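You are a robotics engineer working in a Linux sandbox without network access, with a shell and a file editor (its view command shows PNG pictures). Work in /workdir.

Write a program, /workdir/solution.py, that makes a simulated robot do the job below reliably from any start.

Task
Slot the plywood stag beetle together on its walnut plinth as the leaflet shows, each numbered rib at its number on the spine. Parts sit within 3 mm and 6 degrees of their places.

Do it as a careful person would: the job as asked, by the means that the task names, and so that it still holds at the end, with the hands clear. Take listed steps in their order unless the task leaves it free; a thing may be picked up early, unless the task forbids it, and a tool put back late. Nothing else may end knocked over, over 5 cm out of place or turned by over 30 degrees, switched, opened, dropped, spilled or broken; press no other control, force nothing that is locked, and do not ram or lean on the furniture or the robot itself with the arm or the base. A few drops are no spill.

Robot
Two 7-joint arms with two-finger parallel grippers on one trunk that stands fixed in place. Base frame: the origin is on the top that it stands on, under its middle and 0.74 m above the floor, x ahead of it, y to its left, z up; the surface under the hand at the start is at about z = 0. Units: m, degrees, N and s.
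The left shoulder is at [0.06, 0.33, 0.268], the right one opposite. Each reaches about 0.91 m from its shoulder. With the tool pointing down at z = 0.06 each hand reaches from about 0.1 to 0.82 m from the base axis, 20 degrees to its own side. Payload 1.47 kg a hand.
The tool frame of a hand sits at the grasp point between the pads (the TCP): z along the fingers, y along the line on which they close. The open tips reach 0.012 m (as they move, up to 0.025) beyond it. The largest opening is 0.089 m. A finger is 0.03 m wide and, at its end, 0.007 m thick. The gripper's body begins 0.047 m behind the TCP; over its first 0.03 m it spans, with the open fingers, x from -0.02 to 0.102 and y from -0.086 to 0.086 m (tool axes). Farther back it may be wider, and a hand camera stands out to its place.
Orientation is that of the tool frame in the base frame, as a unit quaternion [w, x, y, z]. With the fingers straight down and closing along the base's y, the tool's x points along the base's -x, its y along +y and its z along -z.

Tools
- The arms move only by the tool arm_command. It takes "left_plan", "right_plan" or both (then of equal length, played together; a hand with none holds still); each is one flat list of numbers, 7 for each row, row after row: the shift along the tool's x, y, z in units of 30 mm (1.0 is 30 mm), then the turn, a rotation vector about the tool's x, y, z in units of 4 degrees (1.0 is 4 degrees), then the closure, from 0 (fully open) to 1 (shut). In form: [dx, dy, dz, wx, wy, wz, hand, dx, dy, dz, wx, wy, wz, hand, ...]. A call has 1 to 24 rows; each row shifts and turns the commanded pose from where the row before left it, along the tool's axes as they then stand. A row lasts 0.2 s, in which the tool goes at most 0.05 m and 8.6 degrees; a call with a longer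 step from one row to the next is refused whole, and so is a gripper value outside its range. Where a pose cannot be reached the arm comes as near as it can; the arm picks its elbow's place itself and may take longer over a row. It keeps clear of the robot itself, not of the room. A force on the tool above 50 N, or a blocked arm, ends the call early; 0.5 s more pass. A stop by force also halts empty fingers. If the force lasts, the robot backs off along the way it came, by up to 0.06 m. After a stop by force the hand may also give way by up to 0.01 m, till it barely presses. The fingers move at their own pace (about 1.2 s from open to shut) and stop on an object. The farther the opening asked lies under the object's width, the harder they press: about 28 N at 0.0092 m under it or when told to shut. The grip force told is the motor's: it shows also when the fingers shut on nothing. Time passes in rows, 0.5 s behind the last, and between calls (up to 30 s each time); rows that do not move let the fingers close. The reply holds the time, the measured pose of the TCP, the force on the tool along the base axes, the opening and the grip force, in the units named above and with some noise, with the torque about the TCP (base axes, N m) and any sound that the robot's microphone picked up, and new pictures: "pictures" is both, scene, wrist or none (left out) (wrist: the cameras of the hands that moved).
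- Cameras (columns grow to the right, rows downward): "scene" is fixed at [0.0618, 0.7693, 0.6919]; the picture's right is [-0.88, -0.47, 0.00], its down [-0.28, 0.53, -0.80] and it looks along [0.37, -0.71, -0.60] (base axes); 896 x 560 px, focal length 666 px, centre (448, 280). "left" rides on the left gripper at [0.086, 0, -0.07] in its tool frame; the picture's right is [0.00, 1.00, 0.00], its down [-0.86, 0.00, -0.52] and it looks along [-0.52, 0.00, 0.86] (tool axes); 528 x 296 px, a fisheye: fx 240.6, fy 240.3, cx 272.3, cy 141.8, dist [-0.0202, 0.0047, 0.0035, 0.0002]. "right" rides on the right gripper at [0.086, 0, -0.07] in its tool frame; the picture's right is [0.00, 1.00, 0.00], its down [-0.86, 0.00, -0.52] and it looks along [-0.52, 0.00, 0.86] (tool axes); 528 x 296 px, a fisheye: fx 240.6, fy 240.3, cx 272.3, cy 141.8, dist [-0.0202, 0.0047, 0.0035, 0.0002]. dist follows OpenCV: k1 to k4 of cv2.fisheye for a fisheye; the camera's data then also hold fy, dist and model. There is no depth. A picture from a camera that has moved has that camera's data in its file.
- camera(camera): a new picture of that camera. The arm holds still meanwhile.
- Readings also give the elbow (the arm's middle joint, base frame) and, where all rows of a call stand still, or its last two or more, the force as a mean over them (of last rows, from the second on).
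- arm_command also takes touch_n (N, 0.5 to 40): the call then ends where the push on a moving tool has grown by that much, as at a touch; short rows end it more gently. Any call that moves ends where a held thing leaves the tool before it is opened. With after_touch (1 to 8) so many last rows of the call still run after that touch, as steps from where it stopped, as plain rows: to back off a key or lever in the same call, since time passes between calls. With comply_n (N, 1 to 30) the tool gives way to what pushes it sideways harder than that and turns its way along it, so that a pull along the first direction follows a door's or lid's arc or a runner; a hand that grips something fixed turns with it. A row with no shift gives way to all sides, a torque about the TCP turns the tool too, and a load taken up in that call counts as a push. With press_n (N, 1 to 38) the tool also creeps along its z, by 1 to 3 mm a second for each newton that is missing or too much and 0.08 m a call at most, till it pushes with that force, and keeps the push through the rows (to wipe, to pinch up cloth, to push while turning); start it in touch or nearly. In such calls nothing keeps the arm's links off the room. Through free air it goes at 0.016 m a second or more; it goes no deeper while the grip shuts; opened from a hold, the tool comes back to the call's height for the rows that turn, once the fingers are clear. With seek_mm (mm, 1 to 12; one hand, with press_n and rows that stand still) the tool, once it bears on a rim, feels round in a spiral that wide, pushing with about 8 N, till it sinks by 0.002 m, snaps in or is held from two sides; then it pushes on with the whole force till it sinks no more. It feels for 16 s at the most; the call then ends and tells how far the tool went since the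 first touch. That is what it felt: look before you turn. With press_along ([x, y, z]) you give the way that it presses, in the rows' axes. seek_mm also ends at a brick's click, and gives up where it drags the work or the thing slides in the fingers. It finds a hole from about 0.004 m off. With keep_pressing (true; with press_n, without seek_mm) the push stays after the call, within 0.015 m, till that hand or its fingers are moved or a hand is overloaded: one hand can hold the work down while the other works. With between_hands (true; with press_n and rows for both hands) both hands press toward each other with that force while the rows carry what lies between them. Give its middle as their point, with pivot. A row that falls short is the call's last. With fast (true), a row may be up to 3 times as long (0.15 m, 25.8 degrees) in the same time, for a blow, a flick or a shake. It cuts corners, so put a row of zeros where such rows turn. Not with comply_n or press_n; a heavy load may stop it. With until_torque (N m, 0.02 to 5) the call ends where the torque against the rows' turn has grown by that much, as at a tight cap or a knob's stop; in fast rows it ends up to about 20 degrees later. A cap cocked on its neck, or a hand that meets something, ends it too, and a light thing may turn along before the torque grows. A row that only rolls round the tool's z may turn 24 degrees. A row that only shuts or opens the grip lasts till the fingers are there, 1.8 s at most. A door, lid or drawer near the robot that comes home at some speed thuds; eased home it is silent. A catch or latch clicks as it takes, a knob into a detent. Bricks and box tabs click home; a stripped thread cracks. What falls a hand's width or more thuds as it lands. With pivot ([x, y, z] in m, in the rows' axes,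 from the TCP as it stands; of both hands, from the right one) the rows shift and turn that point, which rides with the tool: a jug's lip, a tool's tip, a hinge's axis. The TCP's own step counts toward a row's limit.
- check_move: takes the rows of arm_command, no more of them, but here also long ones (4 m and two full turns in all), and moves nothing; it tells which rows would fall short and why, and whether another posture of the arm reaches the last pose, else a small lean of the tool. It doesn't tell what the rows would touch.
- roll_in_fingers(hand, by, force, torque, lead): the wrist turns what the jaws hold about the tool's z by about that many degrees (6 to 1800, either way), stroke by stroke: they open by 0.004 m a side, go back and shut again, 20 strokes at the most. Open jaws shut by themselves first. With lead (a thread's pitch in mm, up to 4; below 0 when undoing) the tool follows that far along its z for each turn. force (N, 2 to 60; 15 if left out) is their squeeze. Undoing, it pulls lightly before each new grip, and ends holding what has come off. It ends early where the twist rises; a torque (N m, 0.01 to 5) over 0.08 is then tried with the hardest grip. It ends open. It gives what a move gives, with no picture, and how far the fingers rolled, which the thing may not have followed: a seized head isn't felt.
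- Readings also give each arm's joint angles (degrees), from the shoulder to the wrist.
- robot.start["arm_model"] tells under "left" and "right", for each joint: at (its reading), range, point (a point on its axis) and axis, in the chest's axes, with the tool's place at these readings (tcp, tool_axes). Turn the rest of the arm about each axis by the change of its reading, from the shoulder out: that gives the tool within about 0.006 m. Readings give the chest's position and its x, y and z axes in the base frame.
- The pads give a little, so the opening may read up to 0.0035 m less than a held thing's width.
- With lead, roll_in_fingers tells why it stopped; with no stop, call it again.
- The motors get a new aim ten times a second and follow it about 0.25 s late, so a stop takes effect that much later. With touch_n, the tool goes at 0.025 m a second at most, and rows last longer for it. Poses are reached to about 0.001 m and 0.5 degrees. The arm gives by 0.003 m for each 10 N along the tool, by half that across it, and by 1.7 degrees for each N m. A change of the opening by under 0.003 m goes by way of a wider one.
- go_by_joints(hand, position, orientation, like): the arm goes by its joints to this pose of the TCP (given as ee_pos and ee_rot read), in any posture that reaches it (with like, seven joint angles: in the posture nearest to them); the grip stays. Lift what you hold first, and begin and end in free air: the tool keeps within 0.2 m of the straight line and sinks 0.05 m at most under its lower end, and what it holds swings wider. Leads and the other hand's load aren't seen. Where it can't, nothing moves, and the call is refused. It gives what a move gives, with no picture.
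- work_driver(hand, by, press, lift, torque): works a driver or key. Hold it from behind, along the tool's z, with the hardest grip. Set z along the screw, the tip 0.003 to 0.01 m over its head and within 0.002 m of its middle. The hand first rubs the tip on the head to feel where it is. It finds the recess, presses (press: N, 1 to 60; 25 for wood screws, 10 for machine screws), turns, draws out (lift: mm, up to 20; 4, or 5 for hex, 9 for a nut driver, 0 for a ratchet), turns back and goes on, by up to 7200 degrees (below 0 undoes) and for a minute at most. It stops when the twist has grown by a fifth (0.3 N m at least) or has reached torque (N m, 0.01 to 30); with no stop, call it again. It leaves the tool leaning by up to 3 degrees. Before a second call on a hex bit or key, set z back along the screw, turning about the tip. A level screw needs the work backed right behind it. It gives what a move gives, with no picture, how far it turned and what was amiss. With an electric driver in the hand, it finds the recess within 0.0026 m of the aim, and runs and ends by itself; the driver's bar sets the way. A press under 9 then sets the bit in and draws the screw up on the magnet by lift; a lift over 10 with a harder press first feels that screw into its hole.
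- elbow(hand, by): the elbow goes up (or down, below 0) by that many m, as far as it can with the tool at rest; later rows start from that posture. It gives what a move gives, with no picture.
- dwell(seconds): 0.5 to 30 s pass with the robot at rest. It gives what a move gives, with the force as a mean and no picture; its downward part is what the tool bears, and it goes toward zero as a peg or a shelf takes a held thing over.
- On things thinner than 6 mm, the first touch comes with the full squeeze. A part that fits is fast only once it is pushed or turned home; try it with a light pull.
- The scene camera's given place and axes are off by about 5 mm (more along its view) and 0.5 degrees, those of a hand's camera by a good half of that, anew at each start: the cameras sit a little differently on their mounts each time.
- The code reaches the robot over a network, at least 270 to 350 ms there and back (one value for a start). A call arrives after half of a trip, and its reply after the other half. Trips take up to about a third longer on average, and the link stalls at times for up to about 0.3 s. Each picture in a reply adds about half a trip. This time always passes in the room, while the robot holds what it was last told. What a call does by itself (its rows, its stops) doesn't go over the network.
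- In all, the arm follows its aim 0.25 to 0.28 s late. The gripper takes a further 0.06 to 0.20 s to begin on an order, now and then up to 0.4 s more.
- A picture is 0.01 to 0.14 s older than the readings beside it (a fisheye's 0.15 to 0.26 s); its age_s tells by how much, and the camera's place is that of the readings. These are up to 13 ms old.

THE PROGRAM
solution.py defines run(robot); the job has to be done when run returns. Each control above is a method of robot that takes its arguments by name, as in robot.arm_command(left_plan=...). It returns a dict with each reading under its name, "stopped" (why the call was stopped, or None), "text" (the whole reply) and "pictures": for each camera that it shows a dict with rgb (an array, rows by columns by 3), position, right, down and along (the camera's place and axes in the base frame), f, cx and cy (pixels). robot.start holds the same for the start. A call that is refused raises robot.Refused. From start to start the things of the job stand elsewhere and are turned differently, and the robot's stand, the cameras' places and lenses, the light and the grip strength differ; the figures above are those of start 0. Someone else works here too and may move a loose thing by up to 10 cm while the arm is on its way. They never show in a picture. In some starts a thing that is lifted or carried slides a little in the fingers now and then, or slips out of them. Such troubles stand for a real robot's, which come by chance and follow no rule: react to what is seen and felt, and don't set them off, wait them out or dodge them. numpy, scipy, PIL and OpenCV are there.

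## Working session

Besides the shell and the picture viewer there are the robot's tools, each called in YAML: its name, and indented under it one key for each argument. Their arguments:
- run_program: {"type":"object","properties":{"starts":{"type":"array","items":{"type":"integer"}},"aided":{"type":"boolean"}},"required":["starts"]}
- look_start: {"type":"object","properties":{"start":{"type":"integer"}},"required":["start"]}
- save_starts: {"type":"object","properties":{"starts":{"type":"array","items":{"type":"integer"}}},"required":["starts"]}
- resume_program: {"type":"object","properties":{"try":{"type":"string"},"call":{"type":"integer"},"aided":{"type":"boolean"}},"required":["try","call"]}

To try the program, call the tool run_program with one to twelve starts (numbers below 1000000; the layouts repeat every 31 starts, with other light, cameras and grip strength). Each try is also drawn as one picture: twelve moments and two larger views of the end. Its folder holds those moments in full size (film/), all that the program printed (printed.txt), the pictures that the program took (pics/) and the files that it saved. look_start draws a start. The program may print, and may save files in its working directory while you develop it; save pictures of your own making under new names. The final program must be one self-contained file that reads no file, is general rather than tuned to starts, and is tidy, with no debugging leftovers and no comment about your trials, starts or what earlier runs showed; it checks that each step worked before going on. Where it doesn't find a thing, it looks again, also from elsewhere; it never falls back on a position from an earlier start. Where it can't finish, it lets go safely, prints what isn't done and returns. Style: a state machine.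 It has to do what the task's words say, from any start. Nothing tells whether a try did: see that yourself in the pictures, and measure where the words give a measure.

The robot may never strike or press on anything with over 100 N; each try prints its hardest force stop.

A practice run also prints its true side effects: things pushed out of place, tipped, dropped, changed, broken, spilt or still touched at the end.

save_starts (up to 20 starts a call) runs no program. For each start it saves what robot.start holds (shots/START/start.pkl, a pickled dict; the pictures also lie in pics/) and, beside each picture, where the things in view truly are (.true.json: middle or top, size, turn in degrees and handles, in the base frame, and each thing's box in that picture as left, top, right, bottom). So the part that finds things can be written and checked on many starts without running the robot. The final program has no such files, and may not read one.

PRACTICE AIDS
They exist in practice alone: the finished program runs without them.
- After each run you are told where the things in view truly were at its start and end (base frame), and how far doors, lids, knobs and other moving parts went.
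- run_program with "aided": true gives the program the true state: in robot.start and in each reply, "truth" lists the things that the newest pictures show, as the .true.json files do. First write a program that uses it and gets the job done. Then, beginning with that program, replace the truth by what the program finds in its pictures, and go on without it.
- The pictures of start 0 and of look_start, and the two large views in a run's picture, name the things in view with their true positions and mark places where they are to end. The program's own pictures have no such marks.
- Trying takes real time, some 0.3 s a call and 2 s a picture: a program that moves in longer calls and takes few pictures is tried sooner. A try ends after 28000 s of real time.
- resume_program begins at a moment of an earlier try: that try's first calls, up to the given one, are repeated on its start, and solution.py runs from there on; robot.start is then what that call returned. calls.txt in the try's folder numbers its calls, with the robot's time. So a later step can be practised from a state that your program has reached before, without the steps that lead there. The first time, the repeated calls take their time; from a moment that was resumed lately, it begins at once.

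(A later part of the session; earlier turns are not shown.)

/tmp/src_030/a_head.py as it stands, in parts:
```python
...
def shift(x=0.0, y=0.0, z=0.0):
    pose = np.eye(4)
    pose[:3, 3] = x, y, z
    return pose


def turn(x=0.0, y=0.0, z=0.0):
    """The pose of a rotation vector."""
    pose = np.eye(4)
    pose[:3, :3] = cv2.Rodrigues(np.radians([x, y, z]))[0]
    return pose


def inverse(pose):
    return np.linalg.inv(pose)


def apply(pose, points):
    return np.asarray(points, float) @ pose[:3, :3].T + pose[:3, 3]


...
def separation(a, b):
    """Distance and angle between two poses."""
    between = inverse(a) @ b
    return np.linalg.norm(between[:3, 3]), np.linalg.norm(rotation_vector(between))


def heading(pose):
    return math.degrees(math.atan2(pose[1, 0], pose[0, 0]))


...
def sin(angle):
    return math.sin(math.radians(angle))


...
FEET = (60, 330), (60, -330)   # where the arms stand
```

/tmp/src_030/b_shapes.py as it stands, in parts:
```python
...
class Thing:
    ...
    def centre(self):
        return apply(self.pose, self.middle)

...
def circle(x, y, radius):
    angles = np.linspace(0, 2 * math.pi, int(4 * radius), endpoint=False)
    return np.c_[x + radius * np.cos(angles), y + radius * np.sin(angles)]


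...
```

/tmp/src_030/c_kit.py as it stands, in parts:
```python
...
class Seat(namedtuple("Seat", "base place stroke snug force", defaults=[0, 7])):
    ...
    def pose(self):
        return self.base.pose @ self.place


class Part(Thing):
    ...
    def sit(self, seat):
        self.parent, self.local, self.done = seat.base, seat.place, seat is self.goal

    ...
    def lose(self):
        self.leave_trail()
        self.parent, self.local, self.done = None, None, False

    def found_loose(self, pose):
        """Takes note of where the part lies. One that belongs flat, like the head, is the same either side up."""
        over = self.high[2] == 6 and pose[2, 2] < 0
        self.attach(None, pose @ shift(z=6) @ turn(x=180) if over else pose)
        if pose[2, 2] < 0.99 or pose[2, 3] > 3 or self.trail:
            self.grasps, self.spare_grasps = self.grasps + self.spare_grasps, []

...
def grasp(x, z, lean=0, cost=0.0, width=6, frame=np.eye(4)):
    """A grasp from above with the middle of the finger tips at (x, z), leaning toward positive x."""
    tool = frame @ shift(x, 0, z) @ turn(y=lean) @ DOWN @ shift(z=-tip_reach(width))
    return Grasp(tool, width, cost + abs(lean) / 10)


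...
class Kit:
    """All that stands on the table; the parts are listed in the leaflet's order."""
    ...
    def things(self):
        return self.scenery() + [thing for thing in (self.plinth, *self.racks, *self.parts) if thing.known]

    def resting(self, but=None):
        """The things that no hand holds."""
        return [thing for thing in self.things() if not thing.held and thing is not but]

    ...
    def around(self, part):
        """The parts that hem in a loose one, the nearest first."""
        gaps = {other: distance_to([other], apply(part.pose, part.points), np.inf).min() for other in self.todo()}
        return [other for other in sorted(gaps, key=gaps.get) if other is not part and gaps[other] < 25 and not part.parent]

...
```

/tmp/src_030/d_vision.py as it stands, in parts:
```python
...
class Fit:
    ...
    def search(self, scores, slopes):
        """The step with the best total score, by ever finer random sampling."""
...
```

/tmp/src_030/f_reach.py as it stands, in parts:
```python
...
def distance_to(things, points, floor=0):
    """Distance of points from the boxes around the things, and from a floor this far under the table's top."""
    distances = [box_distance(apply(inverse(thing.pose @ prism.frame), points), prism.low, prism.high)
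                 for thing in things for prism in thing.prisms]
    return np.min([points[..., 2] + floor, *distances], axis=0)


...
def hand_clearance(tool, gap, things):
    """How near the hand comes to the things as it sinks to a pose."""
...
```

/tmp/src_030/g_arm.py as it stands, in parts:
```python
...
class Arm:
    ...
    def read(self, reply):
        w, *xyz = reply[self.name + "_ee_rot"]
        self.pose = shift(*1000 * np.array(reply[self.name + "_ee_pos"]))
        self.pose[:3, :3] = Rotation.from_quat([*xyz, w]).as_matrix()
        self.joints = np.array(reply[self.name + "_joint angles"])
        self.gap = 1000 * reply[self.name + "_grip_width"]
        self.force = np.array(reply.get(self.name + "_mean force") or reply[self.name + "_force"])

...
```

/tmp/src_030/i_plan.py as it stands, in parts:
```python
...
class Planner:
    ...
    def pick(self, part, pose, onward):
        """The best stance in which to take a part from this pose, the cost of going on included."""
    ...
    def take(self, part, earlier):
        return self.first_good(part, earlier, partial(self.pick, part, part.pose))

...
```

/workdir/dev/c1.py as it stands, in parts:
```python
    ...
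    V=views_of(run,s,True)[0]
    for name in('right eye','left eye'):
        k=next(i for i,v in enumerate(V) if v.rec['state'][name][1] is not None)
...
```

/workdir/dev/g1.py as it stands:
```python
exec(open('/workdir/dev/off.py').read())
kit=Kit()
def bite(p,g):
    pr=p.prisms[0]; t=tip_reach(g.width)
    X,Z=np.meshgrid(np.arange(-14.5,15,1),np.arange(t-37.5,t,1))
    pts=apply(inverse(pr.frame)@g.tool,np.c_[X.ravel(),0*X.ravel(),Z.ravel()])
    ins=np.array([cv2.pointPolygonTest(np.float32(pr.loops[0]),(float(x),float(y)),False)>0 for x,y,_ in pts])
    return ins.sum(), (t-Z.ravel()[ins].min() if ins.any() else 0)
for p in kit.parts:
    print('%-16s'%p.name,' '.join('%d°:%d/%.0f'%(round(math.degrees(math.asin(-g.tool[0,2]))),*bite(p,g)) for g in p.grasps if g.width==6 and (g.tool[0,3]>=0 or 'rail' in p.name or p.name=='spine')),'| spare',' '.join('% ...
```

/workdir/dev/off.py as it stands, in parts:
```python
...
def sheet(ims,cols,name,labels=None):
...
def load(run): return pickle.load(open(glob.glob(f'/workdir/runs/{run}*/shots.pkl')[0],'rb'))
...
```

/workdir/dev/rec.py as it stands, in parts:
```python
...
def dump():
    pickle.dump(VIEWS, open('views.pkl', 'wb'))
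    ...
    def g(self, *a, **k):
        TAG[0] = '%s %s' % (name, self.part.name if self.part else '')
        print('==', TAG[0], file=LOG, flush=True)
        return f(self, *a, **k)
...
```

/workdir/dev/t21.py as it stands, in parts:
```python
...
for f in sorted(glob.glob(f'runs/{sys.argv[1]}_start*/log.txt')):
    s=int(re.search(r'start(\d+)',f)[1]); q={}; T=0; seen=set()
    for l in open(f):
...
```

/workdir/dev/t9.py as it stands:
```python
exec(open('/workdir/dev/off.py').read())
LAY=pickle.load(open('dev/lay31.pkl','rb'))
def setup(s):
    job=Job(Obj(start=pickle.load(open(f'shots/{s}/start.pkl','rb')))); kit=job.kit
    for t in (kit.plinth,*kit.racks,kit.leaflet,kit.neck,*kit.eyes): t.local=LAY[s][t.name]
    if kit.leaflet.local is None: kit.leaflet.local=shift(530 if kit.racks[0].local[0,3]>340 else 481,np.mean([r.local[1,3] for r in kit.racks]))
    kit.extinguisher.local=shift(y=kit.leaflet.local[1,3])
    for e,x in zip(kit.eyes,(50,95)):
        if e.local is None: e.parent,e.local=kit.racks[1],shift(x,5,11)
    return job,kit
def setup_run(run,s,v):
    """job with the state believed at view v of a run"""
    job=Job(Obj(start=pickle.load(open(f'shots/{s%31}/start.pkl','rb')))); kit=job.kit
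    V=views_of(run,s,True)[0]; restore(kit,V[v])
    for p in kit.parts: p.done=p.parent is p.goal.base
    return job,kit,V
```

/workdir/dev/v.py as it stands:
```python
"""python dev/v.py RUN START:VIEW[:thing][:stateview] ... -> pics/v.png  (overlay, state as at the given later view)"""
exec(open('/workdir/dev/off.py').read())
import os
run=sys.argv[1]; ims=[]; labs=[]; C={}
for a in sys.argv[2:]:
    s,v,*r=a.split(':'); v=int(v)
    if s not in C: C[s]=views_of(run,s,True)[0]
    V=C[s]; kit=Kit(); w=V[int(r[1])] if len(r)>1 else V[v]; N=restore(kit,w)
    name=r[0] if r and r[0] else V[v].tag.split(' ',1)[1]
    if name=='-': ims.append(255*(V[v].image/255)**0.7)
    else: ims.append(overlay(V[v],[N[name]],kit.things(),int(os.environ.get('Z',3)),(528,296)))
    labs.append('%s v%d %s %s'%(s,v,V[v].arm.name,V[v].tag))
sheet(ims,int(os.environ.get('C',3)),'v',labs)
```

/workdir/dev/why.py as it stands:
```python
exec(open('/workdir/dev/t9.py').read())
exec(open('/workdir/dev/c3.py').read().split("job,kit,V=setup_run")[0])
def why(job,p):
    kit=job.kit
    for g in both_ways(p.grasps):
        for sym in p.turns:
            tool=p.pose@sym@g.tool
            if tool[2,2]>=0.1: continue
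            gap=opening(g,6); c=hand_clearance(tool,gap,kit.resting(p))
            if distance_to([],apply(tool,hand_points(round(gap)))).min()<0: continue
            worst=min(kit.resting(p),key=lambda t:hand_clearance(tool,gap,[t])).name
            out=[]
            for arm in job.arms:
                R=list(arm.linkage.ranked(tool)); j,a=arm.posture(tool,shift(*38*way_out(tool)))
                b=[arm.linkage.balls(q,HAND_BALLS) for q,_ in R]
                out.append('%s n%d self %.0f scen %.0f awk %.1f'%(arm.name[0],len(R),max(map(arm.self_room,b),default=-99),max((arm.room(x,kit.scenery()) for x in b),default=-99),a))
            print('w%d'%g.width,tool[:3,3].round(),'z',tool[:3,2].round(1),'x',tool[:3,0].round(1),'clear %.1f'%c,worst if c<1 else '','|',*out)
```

```bash
cd /workdir && python - <<'E'
exec(open('/workdir/dev/why.py').read())
job,kit,V=setup_run('030',152,99); p=kit.neck; kit.extinguisher.local=shift(y=kit.leaflet.local[1,3]); p.found_loose(shift(593.9,462.9)@turn(z=30))
print(p.pose[:3,3],kit.leaflet.pose[:3,3],kit.racks[0].pose[:3,3]); p.grasps=p.grasps[:2]; why(job,p)
job,kit,V=setup_run('030',160,125); p=kit.neck; kit.extinguisher.local=shift(y=kit.leaflet.local[1,3]); p.found_loose(shift(220.3,-119.5,3)@turn(-32,-108,108))
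print(p.pose,kit.plinth.pose[:3,3]); why(job,p)
E
Z=2 python dev/v.py 030 152:24:- 152:25:- 160:123:- 
```

```text
[593.9 462.9   0. ] [524.26 214.42   0.  ] [363.2  473.62   0.  ]
w6 [612. 473.  34.] z [ 0.  0. -1.] x [-0.9 -0.5 -0. ] clear -8.7 leaflet | l n5 self 13 scen -2 awk inf r n0 self -99 scen -99 awk inf
w6 [576. 452.  34.] z [-0. -0. -1.] x [ 0.9  0.5 -0. ] clear -1.4 leaflet | l n5 self 13 scen -13 awk inf r n0 self -99 scen -99 awk inf
w6 [612. 473.  34.] z [ 0.  0. -1.] x [0.9 0.5 0. ] clear -8.7 leaflet | l n5 self -24 scen -10 awk inf r n0 self -99 scen -99 awk inf
w6 [576. 452.  34.] z [-0. -0. -1.] x [-0.9 -0.5  0. ] clear -1.3 leaflet | l n5 self 49 scen -15 awk inf r n0 self -99 scen -99 awk inf
w6 [617. 476.  33.] z [-0.2 -0.1 -1. ] x [-0.8 -0.5  0.3] clear 2.6  | l n5 self -33 scen 21 awk inf r n0 self -99 scen -99 awk inf
w6 [571. 449.  33.] z [ 0.2  0.1 -1. ] x [0.8 0.5 0.3] clear -1.2 leaflet | l n5 self 39 scen -12 awk inf r n0 self -99 scen -99 awk inf
w6 [617. 476.  33.] z [-0.2 -0.1 -1. ] x [ 0.8  0.5 -0.3] clear 2.6  | l n5 self -44 scen 9 awk inf r n0 self -99 scen -99 awk inf
w6 [571. 449.  33.] z [ 0.2  0.1 -1. ] x [-0.8 -0.5 -0.3] clear -1.2 leaflet | l n5 self 78 scen -12 awk inf r n0 self -99 scen -99 awk inf
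[[  -0.83   -0.01   -0.55  220.3 ]
 [   0.55    0.     -0.83 -119.5 ]
 [   0.01   -1.      0.      3.  ]
 [   0.      0.      0.      1.  ]] [374.07 -88.67   0.  ]
w24 [ 214. -130.   26.] z [-0.  0. -1.] x [ 0.8 -0.6 -0. ] clear -1.5 spine | l n5 self 64 scen 46 awk 0.0 r n5 self 36 scen 46 awk 1.5
w24 [ 214. -130.   26.] z [-0.  0. -1.] x [-0.8  0.6  0. ] clear -1.5 spine | l n5 self 64 scen 46 awk 0.0 r n5 self 36 scen 46 awk 1.5
w24 [ 214. -130.   26.] z [-0.  0. -1.] x [-0.8  0.6  0. ] clear -1.5 spine | l n5 self 64 scen 46 awk 0.0 r n5 self 36 scen 46 awk 1.5
w24 [ 214. -130.   26.] z [-0.  0. -1.] x [ 0.8 -0.6 -0. ] clear -1.5 spine | l n5 self 64 scen 46 awk 0.0 r n5 self 36 scen 46 awk 1.5
w24 [ 200. -120.   26.] z [-0.  0. -1.] x [ 0.8 -0.6 -0. ] clear -1.5 spine | l n5 self 63 scen 46 awk 0.0 r n5 self 35 scen 46 awk 1.6
w24 [ 228. -139.   26.] z [-0.  0. -1.] x [-0.8  0.6  0. ] clear -1.5 plinth | l n5 self 66 scen 46 awk 0.0 r n5 self 37 scen 46 awk 1.4
w24 [ 200. -120.   26.] z [-0.  0. -1.] x [-0.8  0.6  0. ] clear -1.5 spine | l n5 self 59 scen 46 awk 0.0 r n5 self 35 scen 46 awk 1.6
w24 [ 228. -139.   26.] z [-0.  0. -1.] x [ 0.8 -0.6 -0. ] clear -1.5 plinth | l n5 self 66 scen 46 awk 0.0 r n5 self 37 scen 46 awk 1.4
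```

View /workdir/pics/v.png

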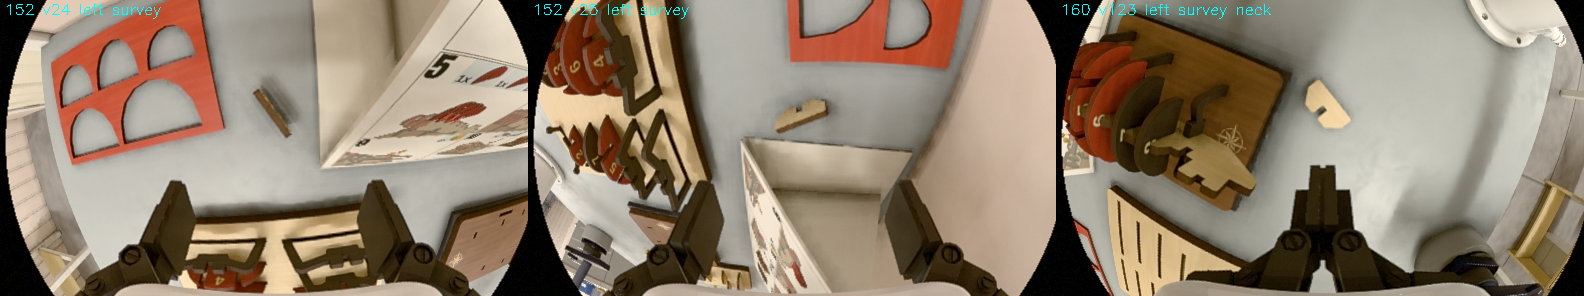

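```bash
cd /workdir && python - <<'E'
exec(open('/workdir/dev/t9.py').read())
for s in (28,29): print(LAY[s]['neck'][:3,3],heading(LAY[s]['neck']),None if LAY[s]['leaflet'] is None else LAY[s]['leaflet'][:3,3])
print([s for s in range(31) if LAY[s]['leaflet'] is None])
print([s for s in range(31) if LAY[s]['left eye'] is None])
import re,glob,collections
D=collections.defaultdict(list)
for f in sorted(glob.glob('runs/0[23]*_start*/log.txt')):
    s=int(re.search(r'start(\d+)',f).group(1))
    for l in open(f):
        if 'settle' in l and 'leaflet' in l:
            D[s%31].append(' '.join(l.split('[',1)[1].replace('[','').replace(']','').split()[:2])+' '+l.split()[4]); break
for s in sorted(D): print(s,D[s], None if LAY[s]['leaflet'] is None else LAY[s]['leaflet'][:2,3].round())
E
grep -v "REFUSED" runs/030_start148/log.txt | awk '/== grip narrow/{f=1} /== choose narrow/{g++} f' | grep -A7 "== grip narrow\|settle.*narrow" | cut -c1-150 | head -60
```

```text
[594. 463.   0.] -150.0 None
[582. 479.   0.] -116.00000000000001 None
[12, 13, 15, 16, 18, 19, 20, 22, 23, 25, 26, 28, 29]
[2, 3, 6, 9, 12, 13, 15, 16, 18, 19, 20, 22, 23, 25, 26, 28, 29]
0 ['531.7 -51.2 0.82'] [533. -56.]
1 ['525.7 151.7 0.80'] [526. 160.]
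2 ['530.2 166.5 0.80'] [529. 162.]
3 ['529.8 174.2 0.73', '529.6 174.4 0.80', '529.7 174.3 0.80', '530.7 173.8 0.79', '529.9 173. 0.79'] [531. 182.]
4 ['524.2 -173. 0.73', '523.9 -168.6 0.78', '524.3 -167.4 0.77'] [ 525. -177.]
5 ['531.2 -155.7 0.88', '532.1 -151. 0.86', '531. -153.9 0.74'] [ 531. -161.]
6 ['526.4 -128.3 0.76'] [ 526. -125.]
7 ['479.9 215.6 0.75', '478.5 218.1 0.81'] [481. 225.]
8 ['527.9 125.6 0.80', '527.1 125.6 0.79', '528. 125.2 0.81'] [530. 124.]
9 ['525.4 -133.9 0.78', '524.9 -129.4 0.70'] [ 525. -132.]
10 ['530.7 173.4 0.79'] [528. 173.]
11 ['482.4 224.6 0.79', '479.9 225.4 0.74'] [481. 233.]
12 ['530.8 197.7 0.80', '530.1 196.4 0.73'] None
13 ['529.4 -131.6 0.79'] None
14 ['531.1 188.6 0.79'] [530. 197.]
15 ['523.5 222.6 0.82'] None
16 ['529.3 174.6 0.77', '528.4 175.5 0.80', '528.5 175.5 0.77', '528.4 175.6 0.80', '528.5 175.5 0.80'] None
17 ['529.3 197.1 0.79'] [529. 203.]
18 ['530.5 227.7 0.77'] None
19 ['526.3 266.4 0.83'] None
20 ['521.6 167.2 0.83', '522.2 170.7 0.77'] None
21 ['531.1 220.2 0.81'] [533. 226.]
22 ['527.2 84.8 0.72', '527.4 81.8 0.75'] None
23 ['524.2 -63.6 0.66'] None
24 ['477.5 218.1 0.78'] [478. 223.]
25 ['478.1 218. 0.80'] None
26 ['528.2 165.1 0.80'] None
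27 ['485.9 241. 0.75', '486.4 241. 0.75'] [487. 250.]
28 ['524.3 214.4 0.78'] None
29 ['528.3 216.7 0.79'] None
30 ['530.9 -135. 0.75'] [ 530. -139.]
== grip narrow leg arch
   #127 t=308 l r13 {'touch_n': 4} at [370.3 471.9  68. ] err [-0.2 -0.1  0.3] F [-0.1 -0.5  0.4] gap 20.0 
   #128 t=309 l r1  at [370.4 471.9  68.1] err [-0.1 -0.1  0.4] F [0.  0.1 0.2] gap 6.0 
== recover narrow leg arch
== survey narrow leg arch
   #129 t=314 l r4  at [367.9 471.4 240.3] err [-1.9  0.9  0.3] F [0.4 0.1 0. ] gap 0.0 
   #130 t=317 l go  at [143.5 172.3 335.1] err [ 0.1 -0.  -0.1] F [ 0.1  0.  -0.2] gap 0.0 [ 74. -77.   1. 152.  -9.  90.  34.]
   #131 t=318 l r1 {'pictures': 'wrist'} at [143.7 172.4 335. ] err [ 0.3  0.1 -0.2] F [-0.  -0.2 -0. ] gap 0.0 
--
== grip narrow leg arch
   #160 t=386 l r13 {'touch_n': 4} at [370.6 472.5  67.4] err [ 0.1  0.5 -0.3] F [ 0.6  1.  -0.4] gap 19.9 
   #161 t=388 l r1  at [370.6 472.5  67.5] err [ 0.1  0.5 -0.2] F [-0.1 -0.2  0. ] gap 6.1 
   #162 t=390 l r8  at [371.3 472.5 126.3] err [ 0.5  0.5 -1.4] F [-0.5 -1.2  0. ] gap 6.1 
== carry narrow leg arch
== recover narrow leg arch
== survey narrow leg arch
   #163 t=395 r go  at [ 258.4 -528.   329.8] err [ 0.4 -0.  -0.2] F [ 0.  -0.4  0.5] gap 88.5 [-44. -39.  -1. 134.  -1.  85.   1.]
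--
     settle v69 narrow leg arch 3 0.92 218 [374.7 452.9  16.5] [ 0.  0. 75.]
     settle v69 narrow leg arch 3 0.92 216 [374.9 452.7  16. ] [ 0.  0. 75.]
== choose narrow leg arch
== approach narrow leg arch
   #197 t=479 l r1  at [363.6 498.9 145.9] err [-0.   0.3  0.3] F [-0.1  0.   0.4] gap 20.1 
   #198 t=484 l go  at [375.3 452.6 137.6] err [ 0.4 -0.1 -0.1] F [ 0.1 -0.3  0.2] gap 20.1 [ -23.  -18.    2.  151.    1.   47. -127.]
   #199 t=485 l r1 {'pictures': 'wrist'} at [375.1 452.6 137.4] err [ 0.2 -0.1 -0.3] F [ 0.1  0.3 -0.2] gap 20.1 
     fit v70 0.90 | narrow leg arch [ 0.5  0.2 -0.   0.   0.   0.1] | narrow leg arch 69/75
== grip narrow leg arch
   #200 t=489 l r13 {'touch_n': 4} at [375.3 453.5  77.5] err [ 0.4  0.3 -0.2] F [-0.2  0.4  1.1] gap 20.1 
   #201 t=491 l r1  at [375.2 453.6  77.4] err [ 0.3  0.4 -0.3] F [-0.  0. -0.] gap 6.0 
   #202 t=493 l r8  at [374.6 453.7 138. ] err [-0.3  0.5  0.3] F [ 0.1  0.5 -1.1] gap 6.0 
== carry narrow leg arch
   #203 t=495 l go  at [339.1 251.1 100.1] err [ 0.1 -0.4 -0.6] F [0.  0.5 0. ] gap 6.0 [ 17. -23.  -2. 163.  -1.  40. -90.]
== align narrow leg arch
   #204 t=498 r go  at [ 335.6 -335.4  327. ] err [-0.2  0.6  0.2] F [-0.1 -0.1  0.3] gap 88.5 [ -2. -40.   0. 135.   0.  85.  36.]
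```

```bash
cd /workdir && cp dev/lay31.pkl dev/lay31_old.pkl && python - <<'E'
exec(open('/workdir/dev/t9.py').read())
import re,glob,os
best={}
for f in sorted(glob.glob('runs/0[23]*_start*/views.pkl')):
    best[int(re.search(r'start(\d+)',f).group(1))%31]=f
for s in range(31):
    V=pickle.load(open(best[s],'rb'))
    v=next((v for v in V if v['tag'].startswith('approach')),None)
    if v is None: print(s,'no approach',best[s]); continue
    ch=[]
    for n in LAY[s]:
        if n in v['state']:
            par,T=v['state'][n]
            if par is None and T is not None:
                if LAY[s][n] is None or n=='leaflet': LAY[s][n]=T
                elif separation(LAY[s][n],T)[0]>6: ch.append((n,separation(LAY[s][n],T)[0].round()))
    if ch: print(s,best[s],ch)
pickle.dump(LAY,open('dev/lay31.pkl','wb'))
E
Z=1 C=3 python dev/v.py 030 152:23:leaflet 152:24:leaflet 152:25:leaflet
```

```text
0 no approach runs/023_start62/views.pkl
4 runs/029_start128/views.pkl [('left eye', np.float64(385.0)), ('right eye', np.float64(384.0))]
5 runs/030_start160/views.pkl [('left eye', np.float64(183.0)), ('right eye', np.float64(182.0))]
8 runs/029_start132/views.pkl [('left eye', np.float64(342.0))]
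11 runs/030_start166/views.pkl [('right eye', np.float64(14.0))]
14 runs/021_start45/views.pkl [('left eye', np.float64(415.0)), ('right eye', np.float64(416.0))]
21 runs/029_start145/views.pkl [('left eye', np.float64(117.0)), ('right eye', np.float64(120.0))]
27 runs/030_start151/views.pkl [('left eye', np.float64(78.0)), ('right eye', np.float64(76.0))]
```

View /workdir/pics/v.png

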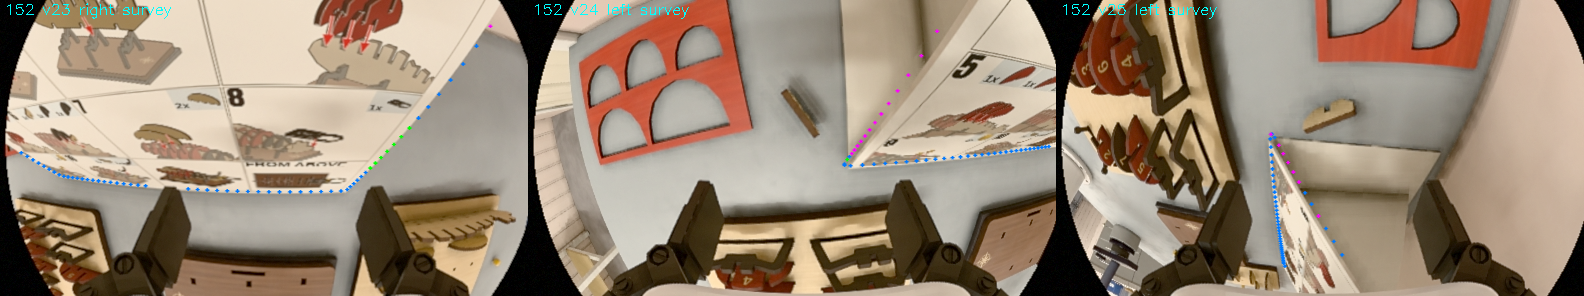

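```bash
cd /workdir && cat > dev/mc.py <<'E'
"""python dev/mc.py SEED N : flat drops near the pick spot / along the way; is there a plan?"""
exec(open('/workdir/dev/why.py').read())
def case(seed):
    r=np.random.default_rng(seed); s=int(r.integers(31)); job,kit=setup(s)
    k=int(r.choice([i for i,p in enumerate(kit.parts) if not p.glossy])); p=kit.parts[k]
    if s==7: kit.plinth.local=shift(0,-26)@kit.plinth.local
    for q in kit.parts[:k]: q.sit(q.goal)
    a,b=p.centre[:2],apply(p.goal.pose,p.middle)[:2]; p.lose()
    for _ in range(2000):
        c=a+(b-a)*(r.random()*0.6 if r.random()<0.4 else 0)+r.normal(0,45,2)
        flat=(turn(x=90*r.choice((1,-1))) if p is not kit.head else np.eye(4))@shift(*-p.middle)
        T=shift(*c,3)@turn(z=r.uniform(0,360))@flat
        for slab in (*kit.racks,kit.plinth):
            if (np.abs(apply(inverse(slab.pose),(*c,0))[:2])<slab.high[:2]-6).all(): T=shift(z=slab.high[2])@T
        fill=np.vstack([p.points,(p.points+p.middle)/2])
        if distance_to(kit.things(),apply(shift(z=0.5)@T,fill)).min()>0.3 and min(np.linalg.norm(apply(T,p.points)[:,:2]-f,axis=1).min() for f in (*FEET,(0,0)))>64: break
    p.found_loose(T); return s,job,kit,p
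def solve(job,kit,p):
    st=job.planner.take(p,[])
    if st: return 'ok w%d c%.0f'%(st.grasp.width,st.cost)
    near=kit.around(p)
    for q in near: q.local=None
    st=job.planner.take(p,[]) if near else st
    return 'after %d'%len(near) if st else 'NONE'
if __name__=='__main__' and len(sys.argv)>1:
    for seed in eval(sys.argv[1]):
        t0=time.time(); s,job,kit,p=case(seed); print(seed,s,p.name,p.centre.round(),solve(job,kit,p),'%.0fs'%(time.time()-t0),flush=True)
E
export OMP_NUM_THREADS=1 OPENBLAS_NUM_THREADS=1; (timeout 560 python dev/mc.py "range(0,400,2)" > /tmp/a.txt 2>&1 & timeout 560 python dev/mc.py "range(1,400,2)" > /tmp/b.txt 2>&1; wait); cat /tmp/a.txt /tmp/b.txt > /tmp/mc0.txt; wc -l /tmp/mc0.txt; grep -c " ok " /tmp/mc0.txt; grep -c after /tmp/mc0.txt; grep -v " ok \|after" /tmp/mc0.txt
```

```text
207 /tmp/mc0.txt
179
12
10 24 feeler [232. 452.  19.] NONE 2s
12 18 rib 1 [226. 410.   3.] NONE 6s
14 4 right wing rail [ 218. -344.    3.] NONE 2s
36 11 spine [307. 127.   3.] NONE 3s
56 11 left wing rail [299. 143.   3.] NONE 4s
58 15 rib 2 [273. 362.   3.] NONE 5s
134 24 feeler [230. 452.  19.] NONE 2s
158 12 feeler [350. 279.  27.] NONE 3s
15 28 neck [630. 398.   3.] NONE 8s
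23 1 neck [599. 327.   3.] NONE 7s
31 17 title plate [271.  64.  27.] NONE 12s
83 23 rib 2 [325.  10.  27.] NONE 4s
97 4 neck [503. 188.   3.] NONE 8s
133 16 feeler [211. 367.   3.] NONE 4s
147 1 feeler [264. 403.  19.] NONE 2s
157 1 rib 1 [283. 633.   3.] NONE 3s
```

```bash
cd /workdir && python - <<'E' 2>&1 | cut -c1-150 | awk 'BEGIN{n=0} /^w/{n++; if(n%2==0||n>8) next} !/^w/{n=0} {print}'
import sys; sys.argv=['x']
exec(open('/workdir/dev/mc.py').read())
for seed in (10,12,14,36,56,58,158,31,83,97,133,147,157):
    s,job,kit,p=case(seed); print(seed,s,p.name,p.centre.round()); p.grasps=[g for g in p.grasps if g.width!=6]; why(job,p)
E
```

```text
10 24 feeler [232. 452.  19.]
w14 [241. 456.  42.] z [-0.  0. -1.] x [ 0.5 -0.9 -0. ] clear 1.3  | l n0 self -99 scen -99 awk inf r n0 self -99 scen -99 awk inf
w14 [241. 456.  42.] z [ 0. -0. -1.] x [-0.5  0.9 -0. ] clear 1.3  | l n0 self -99 scen -99 awk inf r n0 self -99 scen -99 awk inf
w21 [230. 470.  42.] z [-0.  0. -1.] x [ 0.5 -0.9 -0. ] clear 1.5  | l n0 self -99 scen -99 awk inf r n0 self -99 scen -99 awk inf
w21 [230. 470.  42.] z [-0.  0. -1.] x [-0.5  0.9  0. ] clear 1.5  | l n0 self -99 scen -99 awk inf r n0 self -99 scen -99 awk inf
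12 18 rib 1 [226. 410.   3.]
w32 [226. 410.  26.] z [ 0. -0. -1.] x [-1.   0.3 -0. ] clear -2.1 rack of the ribs | l n0 self -99 scen -99 awk inf r n0 self -99 scen -99 awk inf
w32 [226. 410.  26.] z [-0.  0. -1.] x [ 1.  -0.3 -0. ] clear -2.1 rack of the ribs | l n0 self -99 scen -99 awk inf r n0 self -99 scen -99 awk inf
w32 [242. 405.  26.] z [ 0. -0. -1.] x [-1.   0.3 -0. ] clear -7.2 rack of the ribs | l n0 self -99 scen -99 awk inf r n0 self -99 scen -99 awk inf
w32 [242. 405.  26.] z [ 0. -0. -1.] x [ 1.  -0.3  0. ] clear -7.2 rack of the ribs | l n0 self -99 scen -99 awk inf r n0 self -99 scen -99 awk inf
14 4 right wing rail [ 218. -344.    3.]
w40 [ 218. -344.   25.] z [-0.  0. -1.] x [ 0.1 -1.  -0. ] clear -6.0 rack of the spine | l n5 self -38 scen 45 awk inf r n1 self 33 scen 45 awk 18.6
w40 [ 218. -344.   25.] z [ 0. -0. -1.] x [-0.1  1.  -0. ] clear -6.0 rack of the spine | l n5 self -30 scen 45 awk inf r n1 self 33 scen 45 awk 18.6
w40 [ 217. -327.   25.] z [-0.  0. -1.] x [ 0.1 -1.  -0. ] clear -5.0 rack of the spine | l n5 self -32 scen 45 awk inf r n2 self 31 scen 45 awk 17.5
w40 [ 217. -327.   25.] z [-0.  0. -1.] x [-0.1  1.   0. ] clear -5.0 rack of the spine | l n4 self -32 scen 45 awk inf r n2 self 31 scen 45 awk 17.5
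36 11 spine [307. 127.   3.]
w72 [351. 137.  19.] z [-0. -0. -1.] x [-1.  -0.2  0. ] clear -3.9 plinth | l n5 self 116 scen 39 awk 0.0 r n5 self 160 scen 39 awk 0.0
w72 [351. 137.  19.] z [-0. -0. -1.] x [ 1.   0.2 -0. ] clear -3.9 plinth | l n5 self 116 scen 39 awk 0.0 r n5 self 160 scen 39 awk 0.0
56 11 left wing rail [299. 143.   3.]
w40 [299. 143.  25.] z [ 0.  0. -1.] x [-0.8 -0.6 -0. ] clear -5.3 rib 6 | l n5 self 77 scen 45 awk 0.0 r n5 self 114 scen 45 awk 0.0
w40 [299. 143.  25.] z [-0. -0. -1.] x [ 0.8  0.6 -0. ] clear -5.3 rib 6 | l n5 self 77 scen 45 awk 0.0 r n5 self 114 scen 45 awk 0.0
w40 [313. 154.  25.] z [ 0.  0. -1.] x [-0.8 -0.6 -0. ] clear -5.3 rib 6 | l n5 self 81 scen 45 awk 0.0 r n5 self 119 scen 45 awk 0.0
w40 [313. 154.  25.] z [ 0.  0. -1.] x [0.8 0.6 0. ] clear -5.3 rib 6 | l n5 self 81 scen 45 awk 0.0 r n5 self 119 scen 45 awk 0.0
58 15 rib 2 [273. 362.   3.]
w40 [273. 362.  25.] z [ 0. -0. -1.] x [-0.9  0.4 -0. ] clear 2.0  | l n4 self 63 scen 45 awk inf r n5 self -2 scen 45 awk inf
w40 [273. 362.  25.] z [ 0.  0. -1.] x [ 0.9 -0.4 -0. ] clear 2.0  | l n4 self 89 scen 45 awk inf r n5 self -2 scen 45 awk inf
w40 [289. 355.  25.] z [ 0. -0. -1.] x [-0.9  0.4 -0. ] clear -7.4 rib 1 | l n5 self 75 scen 45 awk 12.9 r n5 self 14 scen 45 awk 2.5
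w40 [289. 355.  25.] z [ 0. -0. -1.] x [ 0.9 -0.4  0. ] clear -7.4 rib 1 | l n5 self 104 scen 45 awk 12.9 r n5 self 14 scen 45 awk 2.5
158 12 feeler [350. 279.  27.]
w14 [349. 289.  50.] z [-0. -0. -1.] x [ 1.   0.1 -0. ] clear -15.6 head | l n5 self 69 scen 70 awk 0.1 r n5 self 90 scen 70 awk 0.0
w14 [349. 289.  50.] z [ 0. -0. -1.] x [-1.  -0.1 -0. ] clear -15.6 head | l n5 self 71 scen 70 awk 0.4 r n5 self 71 scen 70 awk 0.0
w21 [333. 283.  50.] z [-0. -0. -1.] x [ 1.   0.1 -0. ] clear -18.2 rib 8 | l n5 self 57 scen 70 awk 0.4 r n5 self 80 scen 70 awk 0.0
w21 [333. 283.  50.] z [-0. -0. -1.] x [-1.  -0.1  0. ] clear -18.2 rib 8 | l n5 self 60 scen 70 awk 0.5 r n5 self 57 scen 70 awk 0.0
31 17 title plate [271.  64.  27.]
w76 [265.  83.  36.] z [ 0.3 -0.9 -0.3] x [ 0.1 -0.3  0.9] clear -6.0 rib 7 | l n5 self -48 scen 6 awk inf r n5 self -50 scen 6 awk inf
w32 [271.  64.  50.] z [ 0.  0. -1.] x [-0.9 -0.3 -0. ] clear -19.4 spine | l n5 self 108 scen 70 awk 0.0 r n5 self 108 scen 70 awk 0.0
w32 [271.  64.  50.] z [-0.  0. -1.] x [ 0.9  0.3 -0. ] clear -19.4 spine | l n5 self 109 scen 70 awk 0.0 r n5 self 149 scen 70 awk 0.0
w32 [287.  70.  50.] z [ 0.  0. -1.] x [-0.9 -0.3 -0. ] clear -19.2 head | l n5 self 114 scen 70 awk 0.1 r n5 self 125 scen 70 awk 0.0
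83 23 rib 2 [325.  10.  27.]
w40 [325.  10.  49.] z [-0.  0. -1.] x [ 0.8 -0.6 -0. ] clear -6.7 wide leg arch | l n5 self 174 scen 69 awk 0.0 r n5 self 187 scen 69 awk 0.0
w40 [325.  10.  49.] z [ 0. -0. -1.] x [-0.8  0.6 -0. ] clear -6.7 wide leg arch | l n5 self 183 scen 69 awk 1.7 r n5 self 183 scen 69 awk 0.0
w40 [312.  21.  49.] z [-0.  0. -1.] x [ 0.8 -0.6 -0. ] clear -6.7 wide leg arch | l n5 self 160 scen 69 awk 0.0 r n5 self 188 scen 69 awk 0.0
w40 [312.  21.  49.] z [-0.  0. -1.] x [-0.8  0.6  0. ] clear -6.7 wide leg arch | l n5 self 174 scen 69 awk 1.7 r n5 self 174 scen 69 awk 0.0
97 4 neck [503. 188.   3.]
w24 [503. 188.  26.] z [-0. -0. -1.] x [ 0.  1. -0.] clear -7.5 rack of the ribs | l n5 self 129 scen 46 awk 0.0 r n5 self 129 scen 46 awk 0.0
w24 [503. 188.  26.] z [ 0.  0. -1.] x [-0. -1. -0.] clear -7.5 rack of the ribs | l n5 self 129 scen 46 awk 0.0 r n5 self 129 scen 46 awk 0.0
w24 [502. 171.  26.] z [-0. -0. -1.] x [ 0.  1. -0.] clear -7.5 rack of the ribs | l n5 self 130 scen 46 awk 0.0 r n5 self 130 scen 46 awk 0.0
w24 [502. 171.  26.] z [-0. -0. -1.] x [-0. -1.  0.] clear -7.5 rack of the ribs | l n5 self 129 scen 46 awk 0.0 r n5 self 129 scen 46 awk 0.0
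133 16 feeler [211. 367.   3.]
w14 [221. 366.  26.] z [ 0.  0. -1.] x [-0.1 -1.  -0. ] clear -5.3 head | l n0 self -99 scen -99 awk inf r n5 self -60 scen 46 awk inf
w14 [221. 366.  26.] z [-0. -0. -1.] x [ 0.1  1.  -0. ] clear -5.3 head | l n0 self -99 scen -99 awk inf r n5 self -45 scen 46 awk inf
w21 [219. 383.  26.] z [ 0.  0. -1.] x [-0.1 -1.  -0. ] clear -6.4 right eye | l n0 self -99 scen -99 awk inf r n0 self -99 scen -99 awk inf
w21 [219. 383.  26.] z [ 0.  0. -1.] x [0.1 1.  0. ] clear -6.4 rack of the ribs | l n0 self -99 scen -99 awk inf r n0 self -99 scen -99 awk inf
147 1 feeler [264. 403.  19.]
w14 [255. 401.  42.] z [ 0. -0. -1.] x [-0.2  1.  -0. ] clear 1.3  | l n0 self -99 scen -99 awk inf r n0 self -99 scen -99 awk inf
w14 [255. 401.  42.] z [-0.  0. -1.] x [ 0.2 -1.  -0. ] clear 1.3  | l n0 self -99 scen -99 awk inf r n0 self -99 scen -99 awk inf
w21 [262. 385.  42.] z [ 0. -0. -1.] x [-0.2  1.  -0. ] clear 1.5  | l n0 self -99 scen -99 awk inf r n0 self -99 scen -99 awk inf
w21 [262. 385.  42.] z [ 0. -0. -1.] x [ 0.2 -1.   0. ] clear 1.5  | l n0 self -99 scen -99 awk inf r n0 self -99 scen -99 awk inf
157 1 rib 1 [283. 633.   3.]
w32 [283. 633.  26.] z [-0.  0. -1.] x [ 0.8 -0.6 -0. ] clear -7.2 rack of the ribs | l n5 self 139 scen 46 awk 0.0 r n0 self -99 scen -99 awk inf
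w32 [283. 633.  26.] z [ 0. -0. -1.] x [-0.8  0.6 -0. ] clear -7.2 rack of the ribs | l n5 self 139 scen 46 awk 0.0 r n0 self -99 scen -99 awk inf
w32 [270. 642.  26.] z [-0.  0. -1.] x [ 0.8 -0.6 -0. ] clear -6.4 rack of the ribs | l n5 self 139 scen 46 awk 0.0 r n0 self -99 scen -99 awk inf
w32 [270. 642.  26.] z [-0.  0. -1.] x [-0.8  0.6  0. ] clear -6.4 rack of the ribs | l n5 self 139 scen 46 awk 0.0 r n0 self -99 scen -99 awk inf
```

```bash
cd /workdir && python - <<'E'
exec(open('/workdir/dev/t9.py').read())
R=[]
im=np.full((500,900,3),255,np.uint8); P=lambda x,y:(int(450-y/2),int(400-x/2))
for s in range(31):
    job,kit=setup(s)
    for p in (kit.neck,*kit.eyes):
        if p.parent is None:
            c=p.centre; pts=apply(p.pose,p.points)
            d=[distance_to([t],pts,np.inf).min() for t in (kit.plinth,*kit.racks,kit.leaflet)]
            R.append((p is kit.neck,c[0],c[1],c[1]-kit.leaflet.pose[1,3],d[0],min(d[1:3]),d[3],min(math.dist(c[:2],f) for f in FEET),math.hypot(*c[:2])))
            cv2.circle(im,P(*c[:2]),3,(255,0,0) if p is kit.neck else (0,160,0),-1)
    cv2.circle(im,P(*kit.plinth.pose[:2,3]),2,(0,0,0),-1)
for f in (*FEET,(0,0)): cv2.circle(im,P(*f),31,(0,0,0),1)
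sheet([im],1,'v')
R=np.array(R); print('x y yrel plinth rack leaflet foot radius')
for k in (1,0):
    A=np.sort(R[R[:,0]==k][:,1:],0); print(len(A)); print(A[[0,1,2,3,-3,-2,-1]].round())
E
```

```text
x y yrel plinth rack leaflet foot radius
31
[[  68. -110.   28.   26.   -0.   31.  106.  180.]
 [ 146.   37.   44.   31.    2.   33.  115.  194.]
 [ 149.   55.   95.   32.   10.   38.  142.  197.]
 [ 156.   89.  106.   52.   15.   52.  154.  220.]
 [ 582.  692.  464.  347.  114.  379.  550.  786.]
 [ 594.  694.  476.  379.  173.  392.  551.  829.]
 [ 602.  706.  486.  507.  188.  404.  587.  867.]]
62
[[ 132. -643. -549.   17.    1.   20.  190.  168.]
 [ 183. -616. -546.   21.    3.   21.  225.  186.]
 [ 184. -608. -538.   23.    4.   28.  230.  187.]
 [ 195. -501. -509.   31.    4.   48.  237.  196.]
 [ 518.  104.  -63.  438.  100.  372.  494.  720.]
 [ 537.  117.  -54.  463.  139.  379.  513.  721.]
 [ 539.  164.  -54.  464.  185.  380.  531.  754.]]
```

View /workdir/pics/v.png

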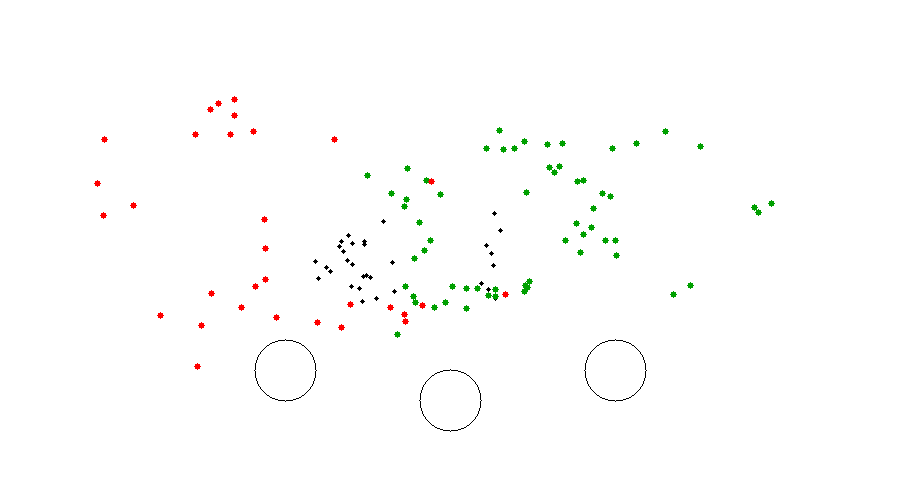

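```bash
cd /workdir && python - <<'E'
exec(open('/workdir/dev/t9.py').read())
exec(open('/workdir/dev/g1.py').read().split('for p in kit.parts')[0].split('kit=Kit()')[1])
job,kit=setup(24); p=kit.parts[4]
for q in kit.parts[:4]: q.sit(q.goal)
for lean,xs in ((15,(20.5,)),(30,(18.9,16,14)),(45,(13,11,10)),(60,(9,8,7,6)),(70,(8,6,5))):
    for x in xs:
        g=grasp(x,12+16*sin(lean),lean)
        p.grasps=[g,grasp(-x,12+16*sin(lean),-lean)]
        print(lean,x,bite(p,g),'goal clear %.1f'%min(hand_clearance(p.goal.pose@g.tool,w,kit.resting(p)) for w in (6,13)),'rack %.1f'%hand_clearance(p.pose@g.tool,16,[kit.racks[0]]),'cost %.1f'%job.planner.pick(p,p.pose,partial(job.planner.to_seat,[(0,p.goal)])).cost)
E
```

```text
15 20.5 (np.int64(88), np.float64(9.5)) goal clear 2.0 rack 1.7 cost 13.4
30 18.9 (np.int64(29), np.float64(2.5)) goal clear 1.9 rack 1.7 cost 12.8
30 16 (np.int64(64), np.float64(4.5)) goal clear -0.5 rack 1.7 cost inf
30 14 (np.int64(90), np.float64(5.5)) goal clear -2.2 rack 1.7 cost inf
45 13 (np.int64(29), np.float64(1.5)) goal clear 2.4 rack 1.8 cost 9.8
45 11 (np.int64(60), np.float64(3.5)) goal clear 1.0 rack 1.8 cost 11.9
45 10 (np.int64(77), np.float64(3.5)) goal clear 0.3 rack 1.8 cost 13.1
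60 9 (np.int64(78), np.float64(4.5)) goal clear 3.1 rack 1.8 cost 11.5
60 8 (np.int64(92), np.float64(5.5)) goal clear 2.2 rack 1.8 cost 12.0
60 7 (np.int64(107), np.float64(6.5)) goal clear 1.4 rack 1.8 cost 13.1
60 6 (np.int64(119), np.float64(6.5)) goal clear 0.5 rack 1.8 cost 15.0
70 8 (np.int64(95), np.float64(6.5)) goal clear 3.6 rack -1.8 cost 16.7
70 6 (np.int64(126), np.float64(8.5)) goal clear 1.7 rack -1.8 cost 17.9
70 5 (np.int64(143), np.float64(9.5)) goal clear 0.8 rack -1.8 cost 20.1
```

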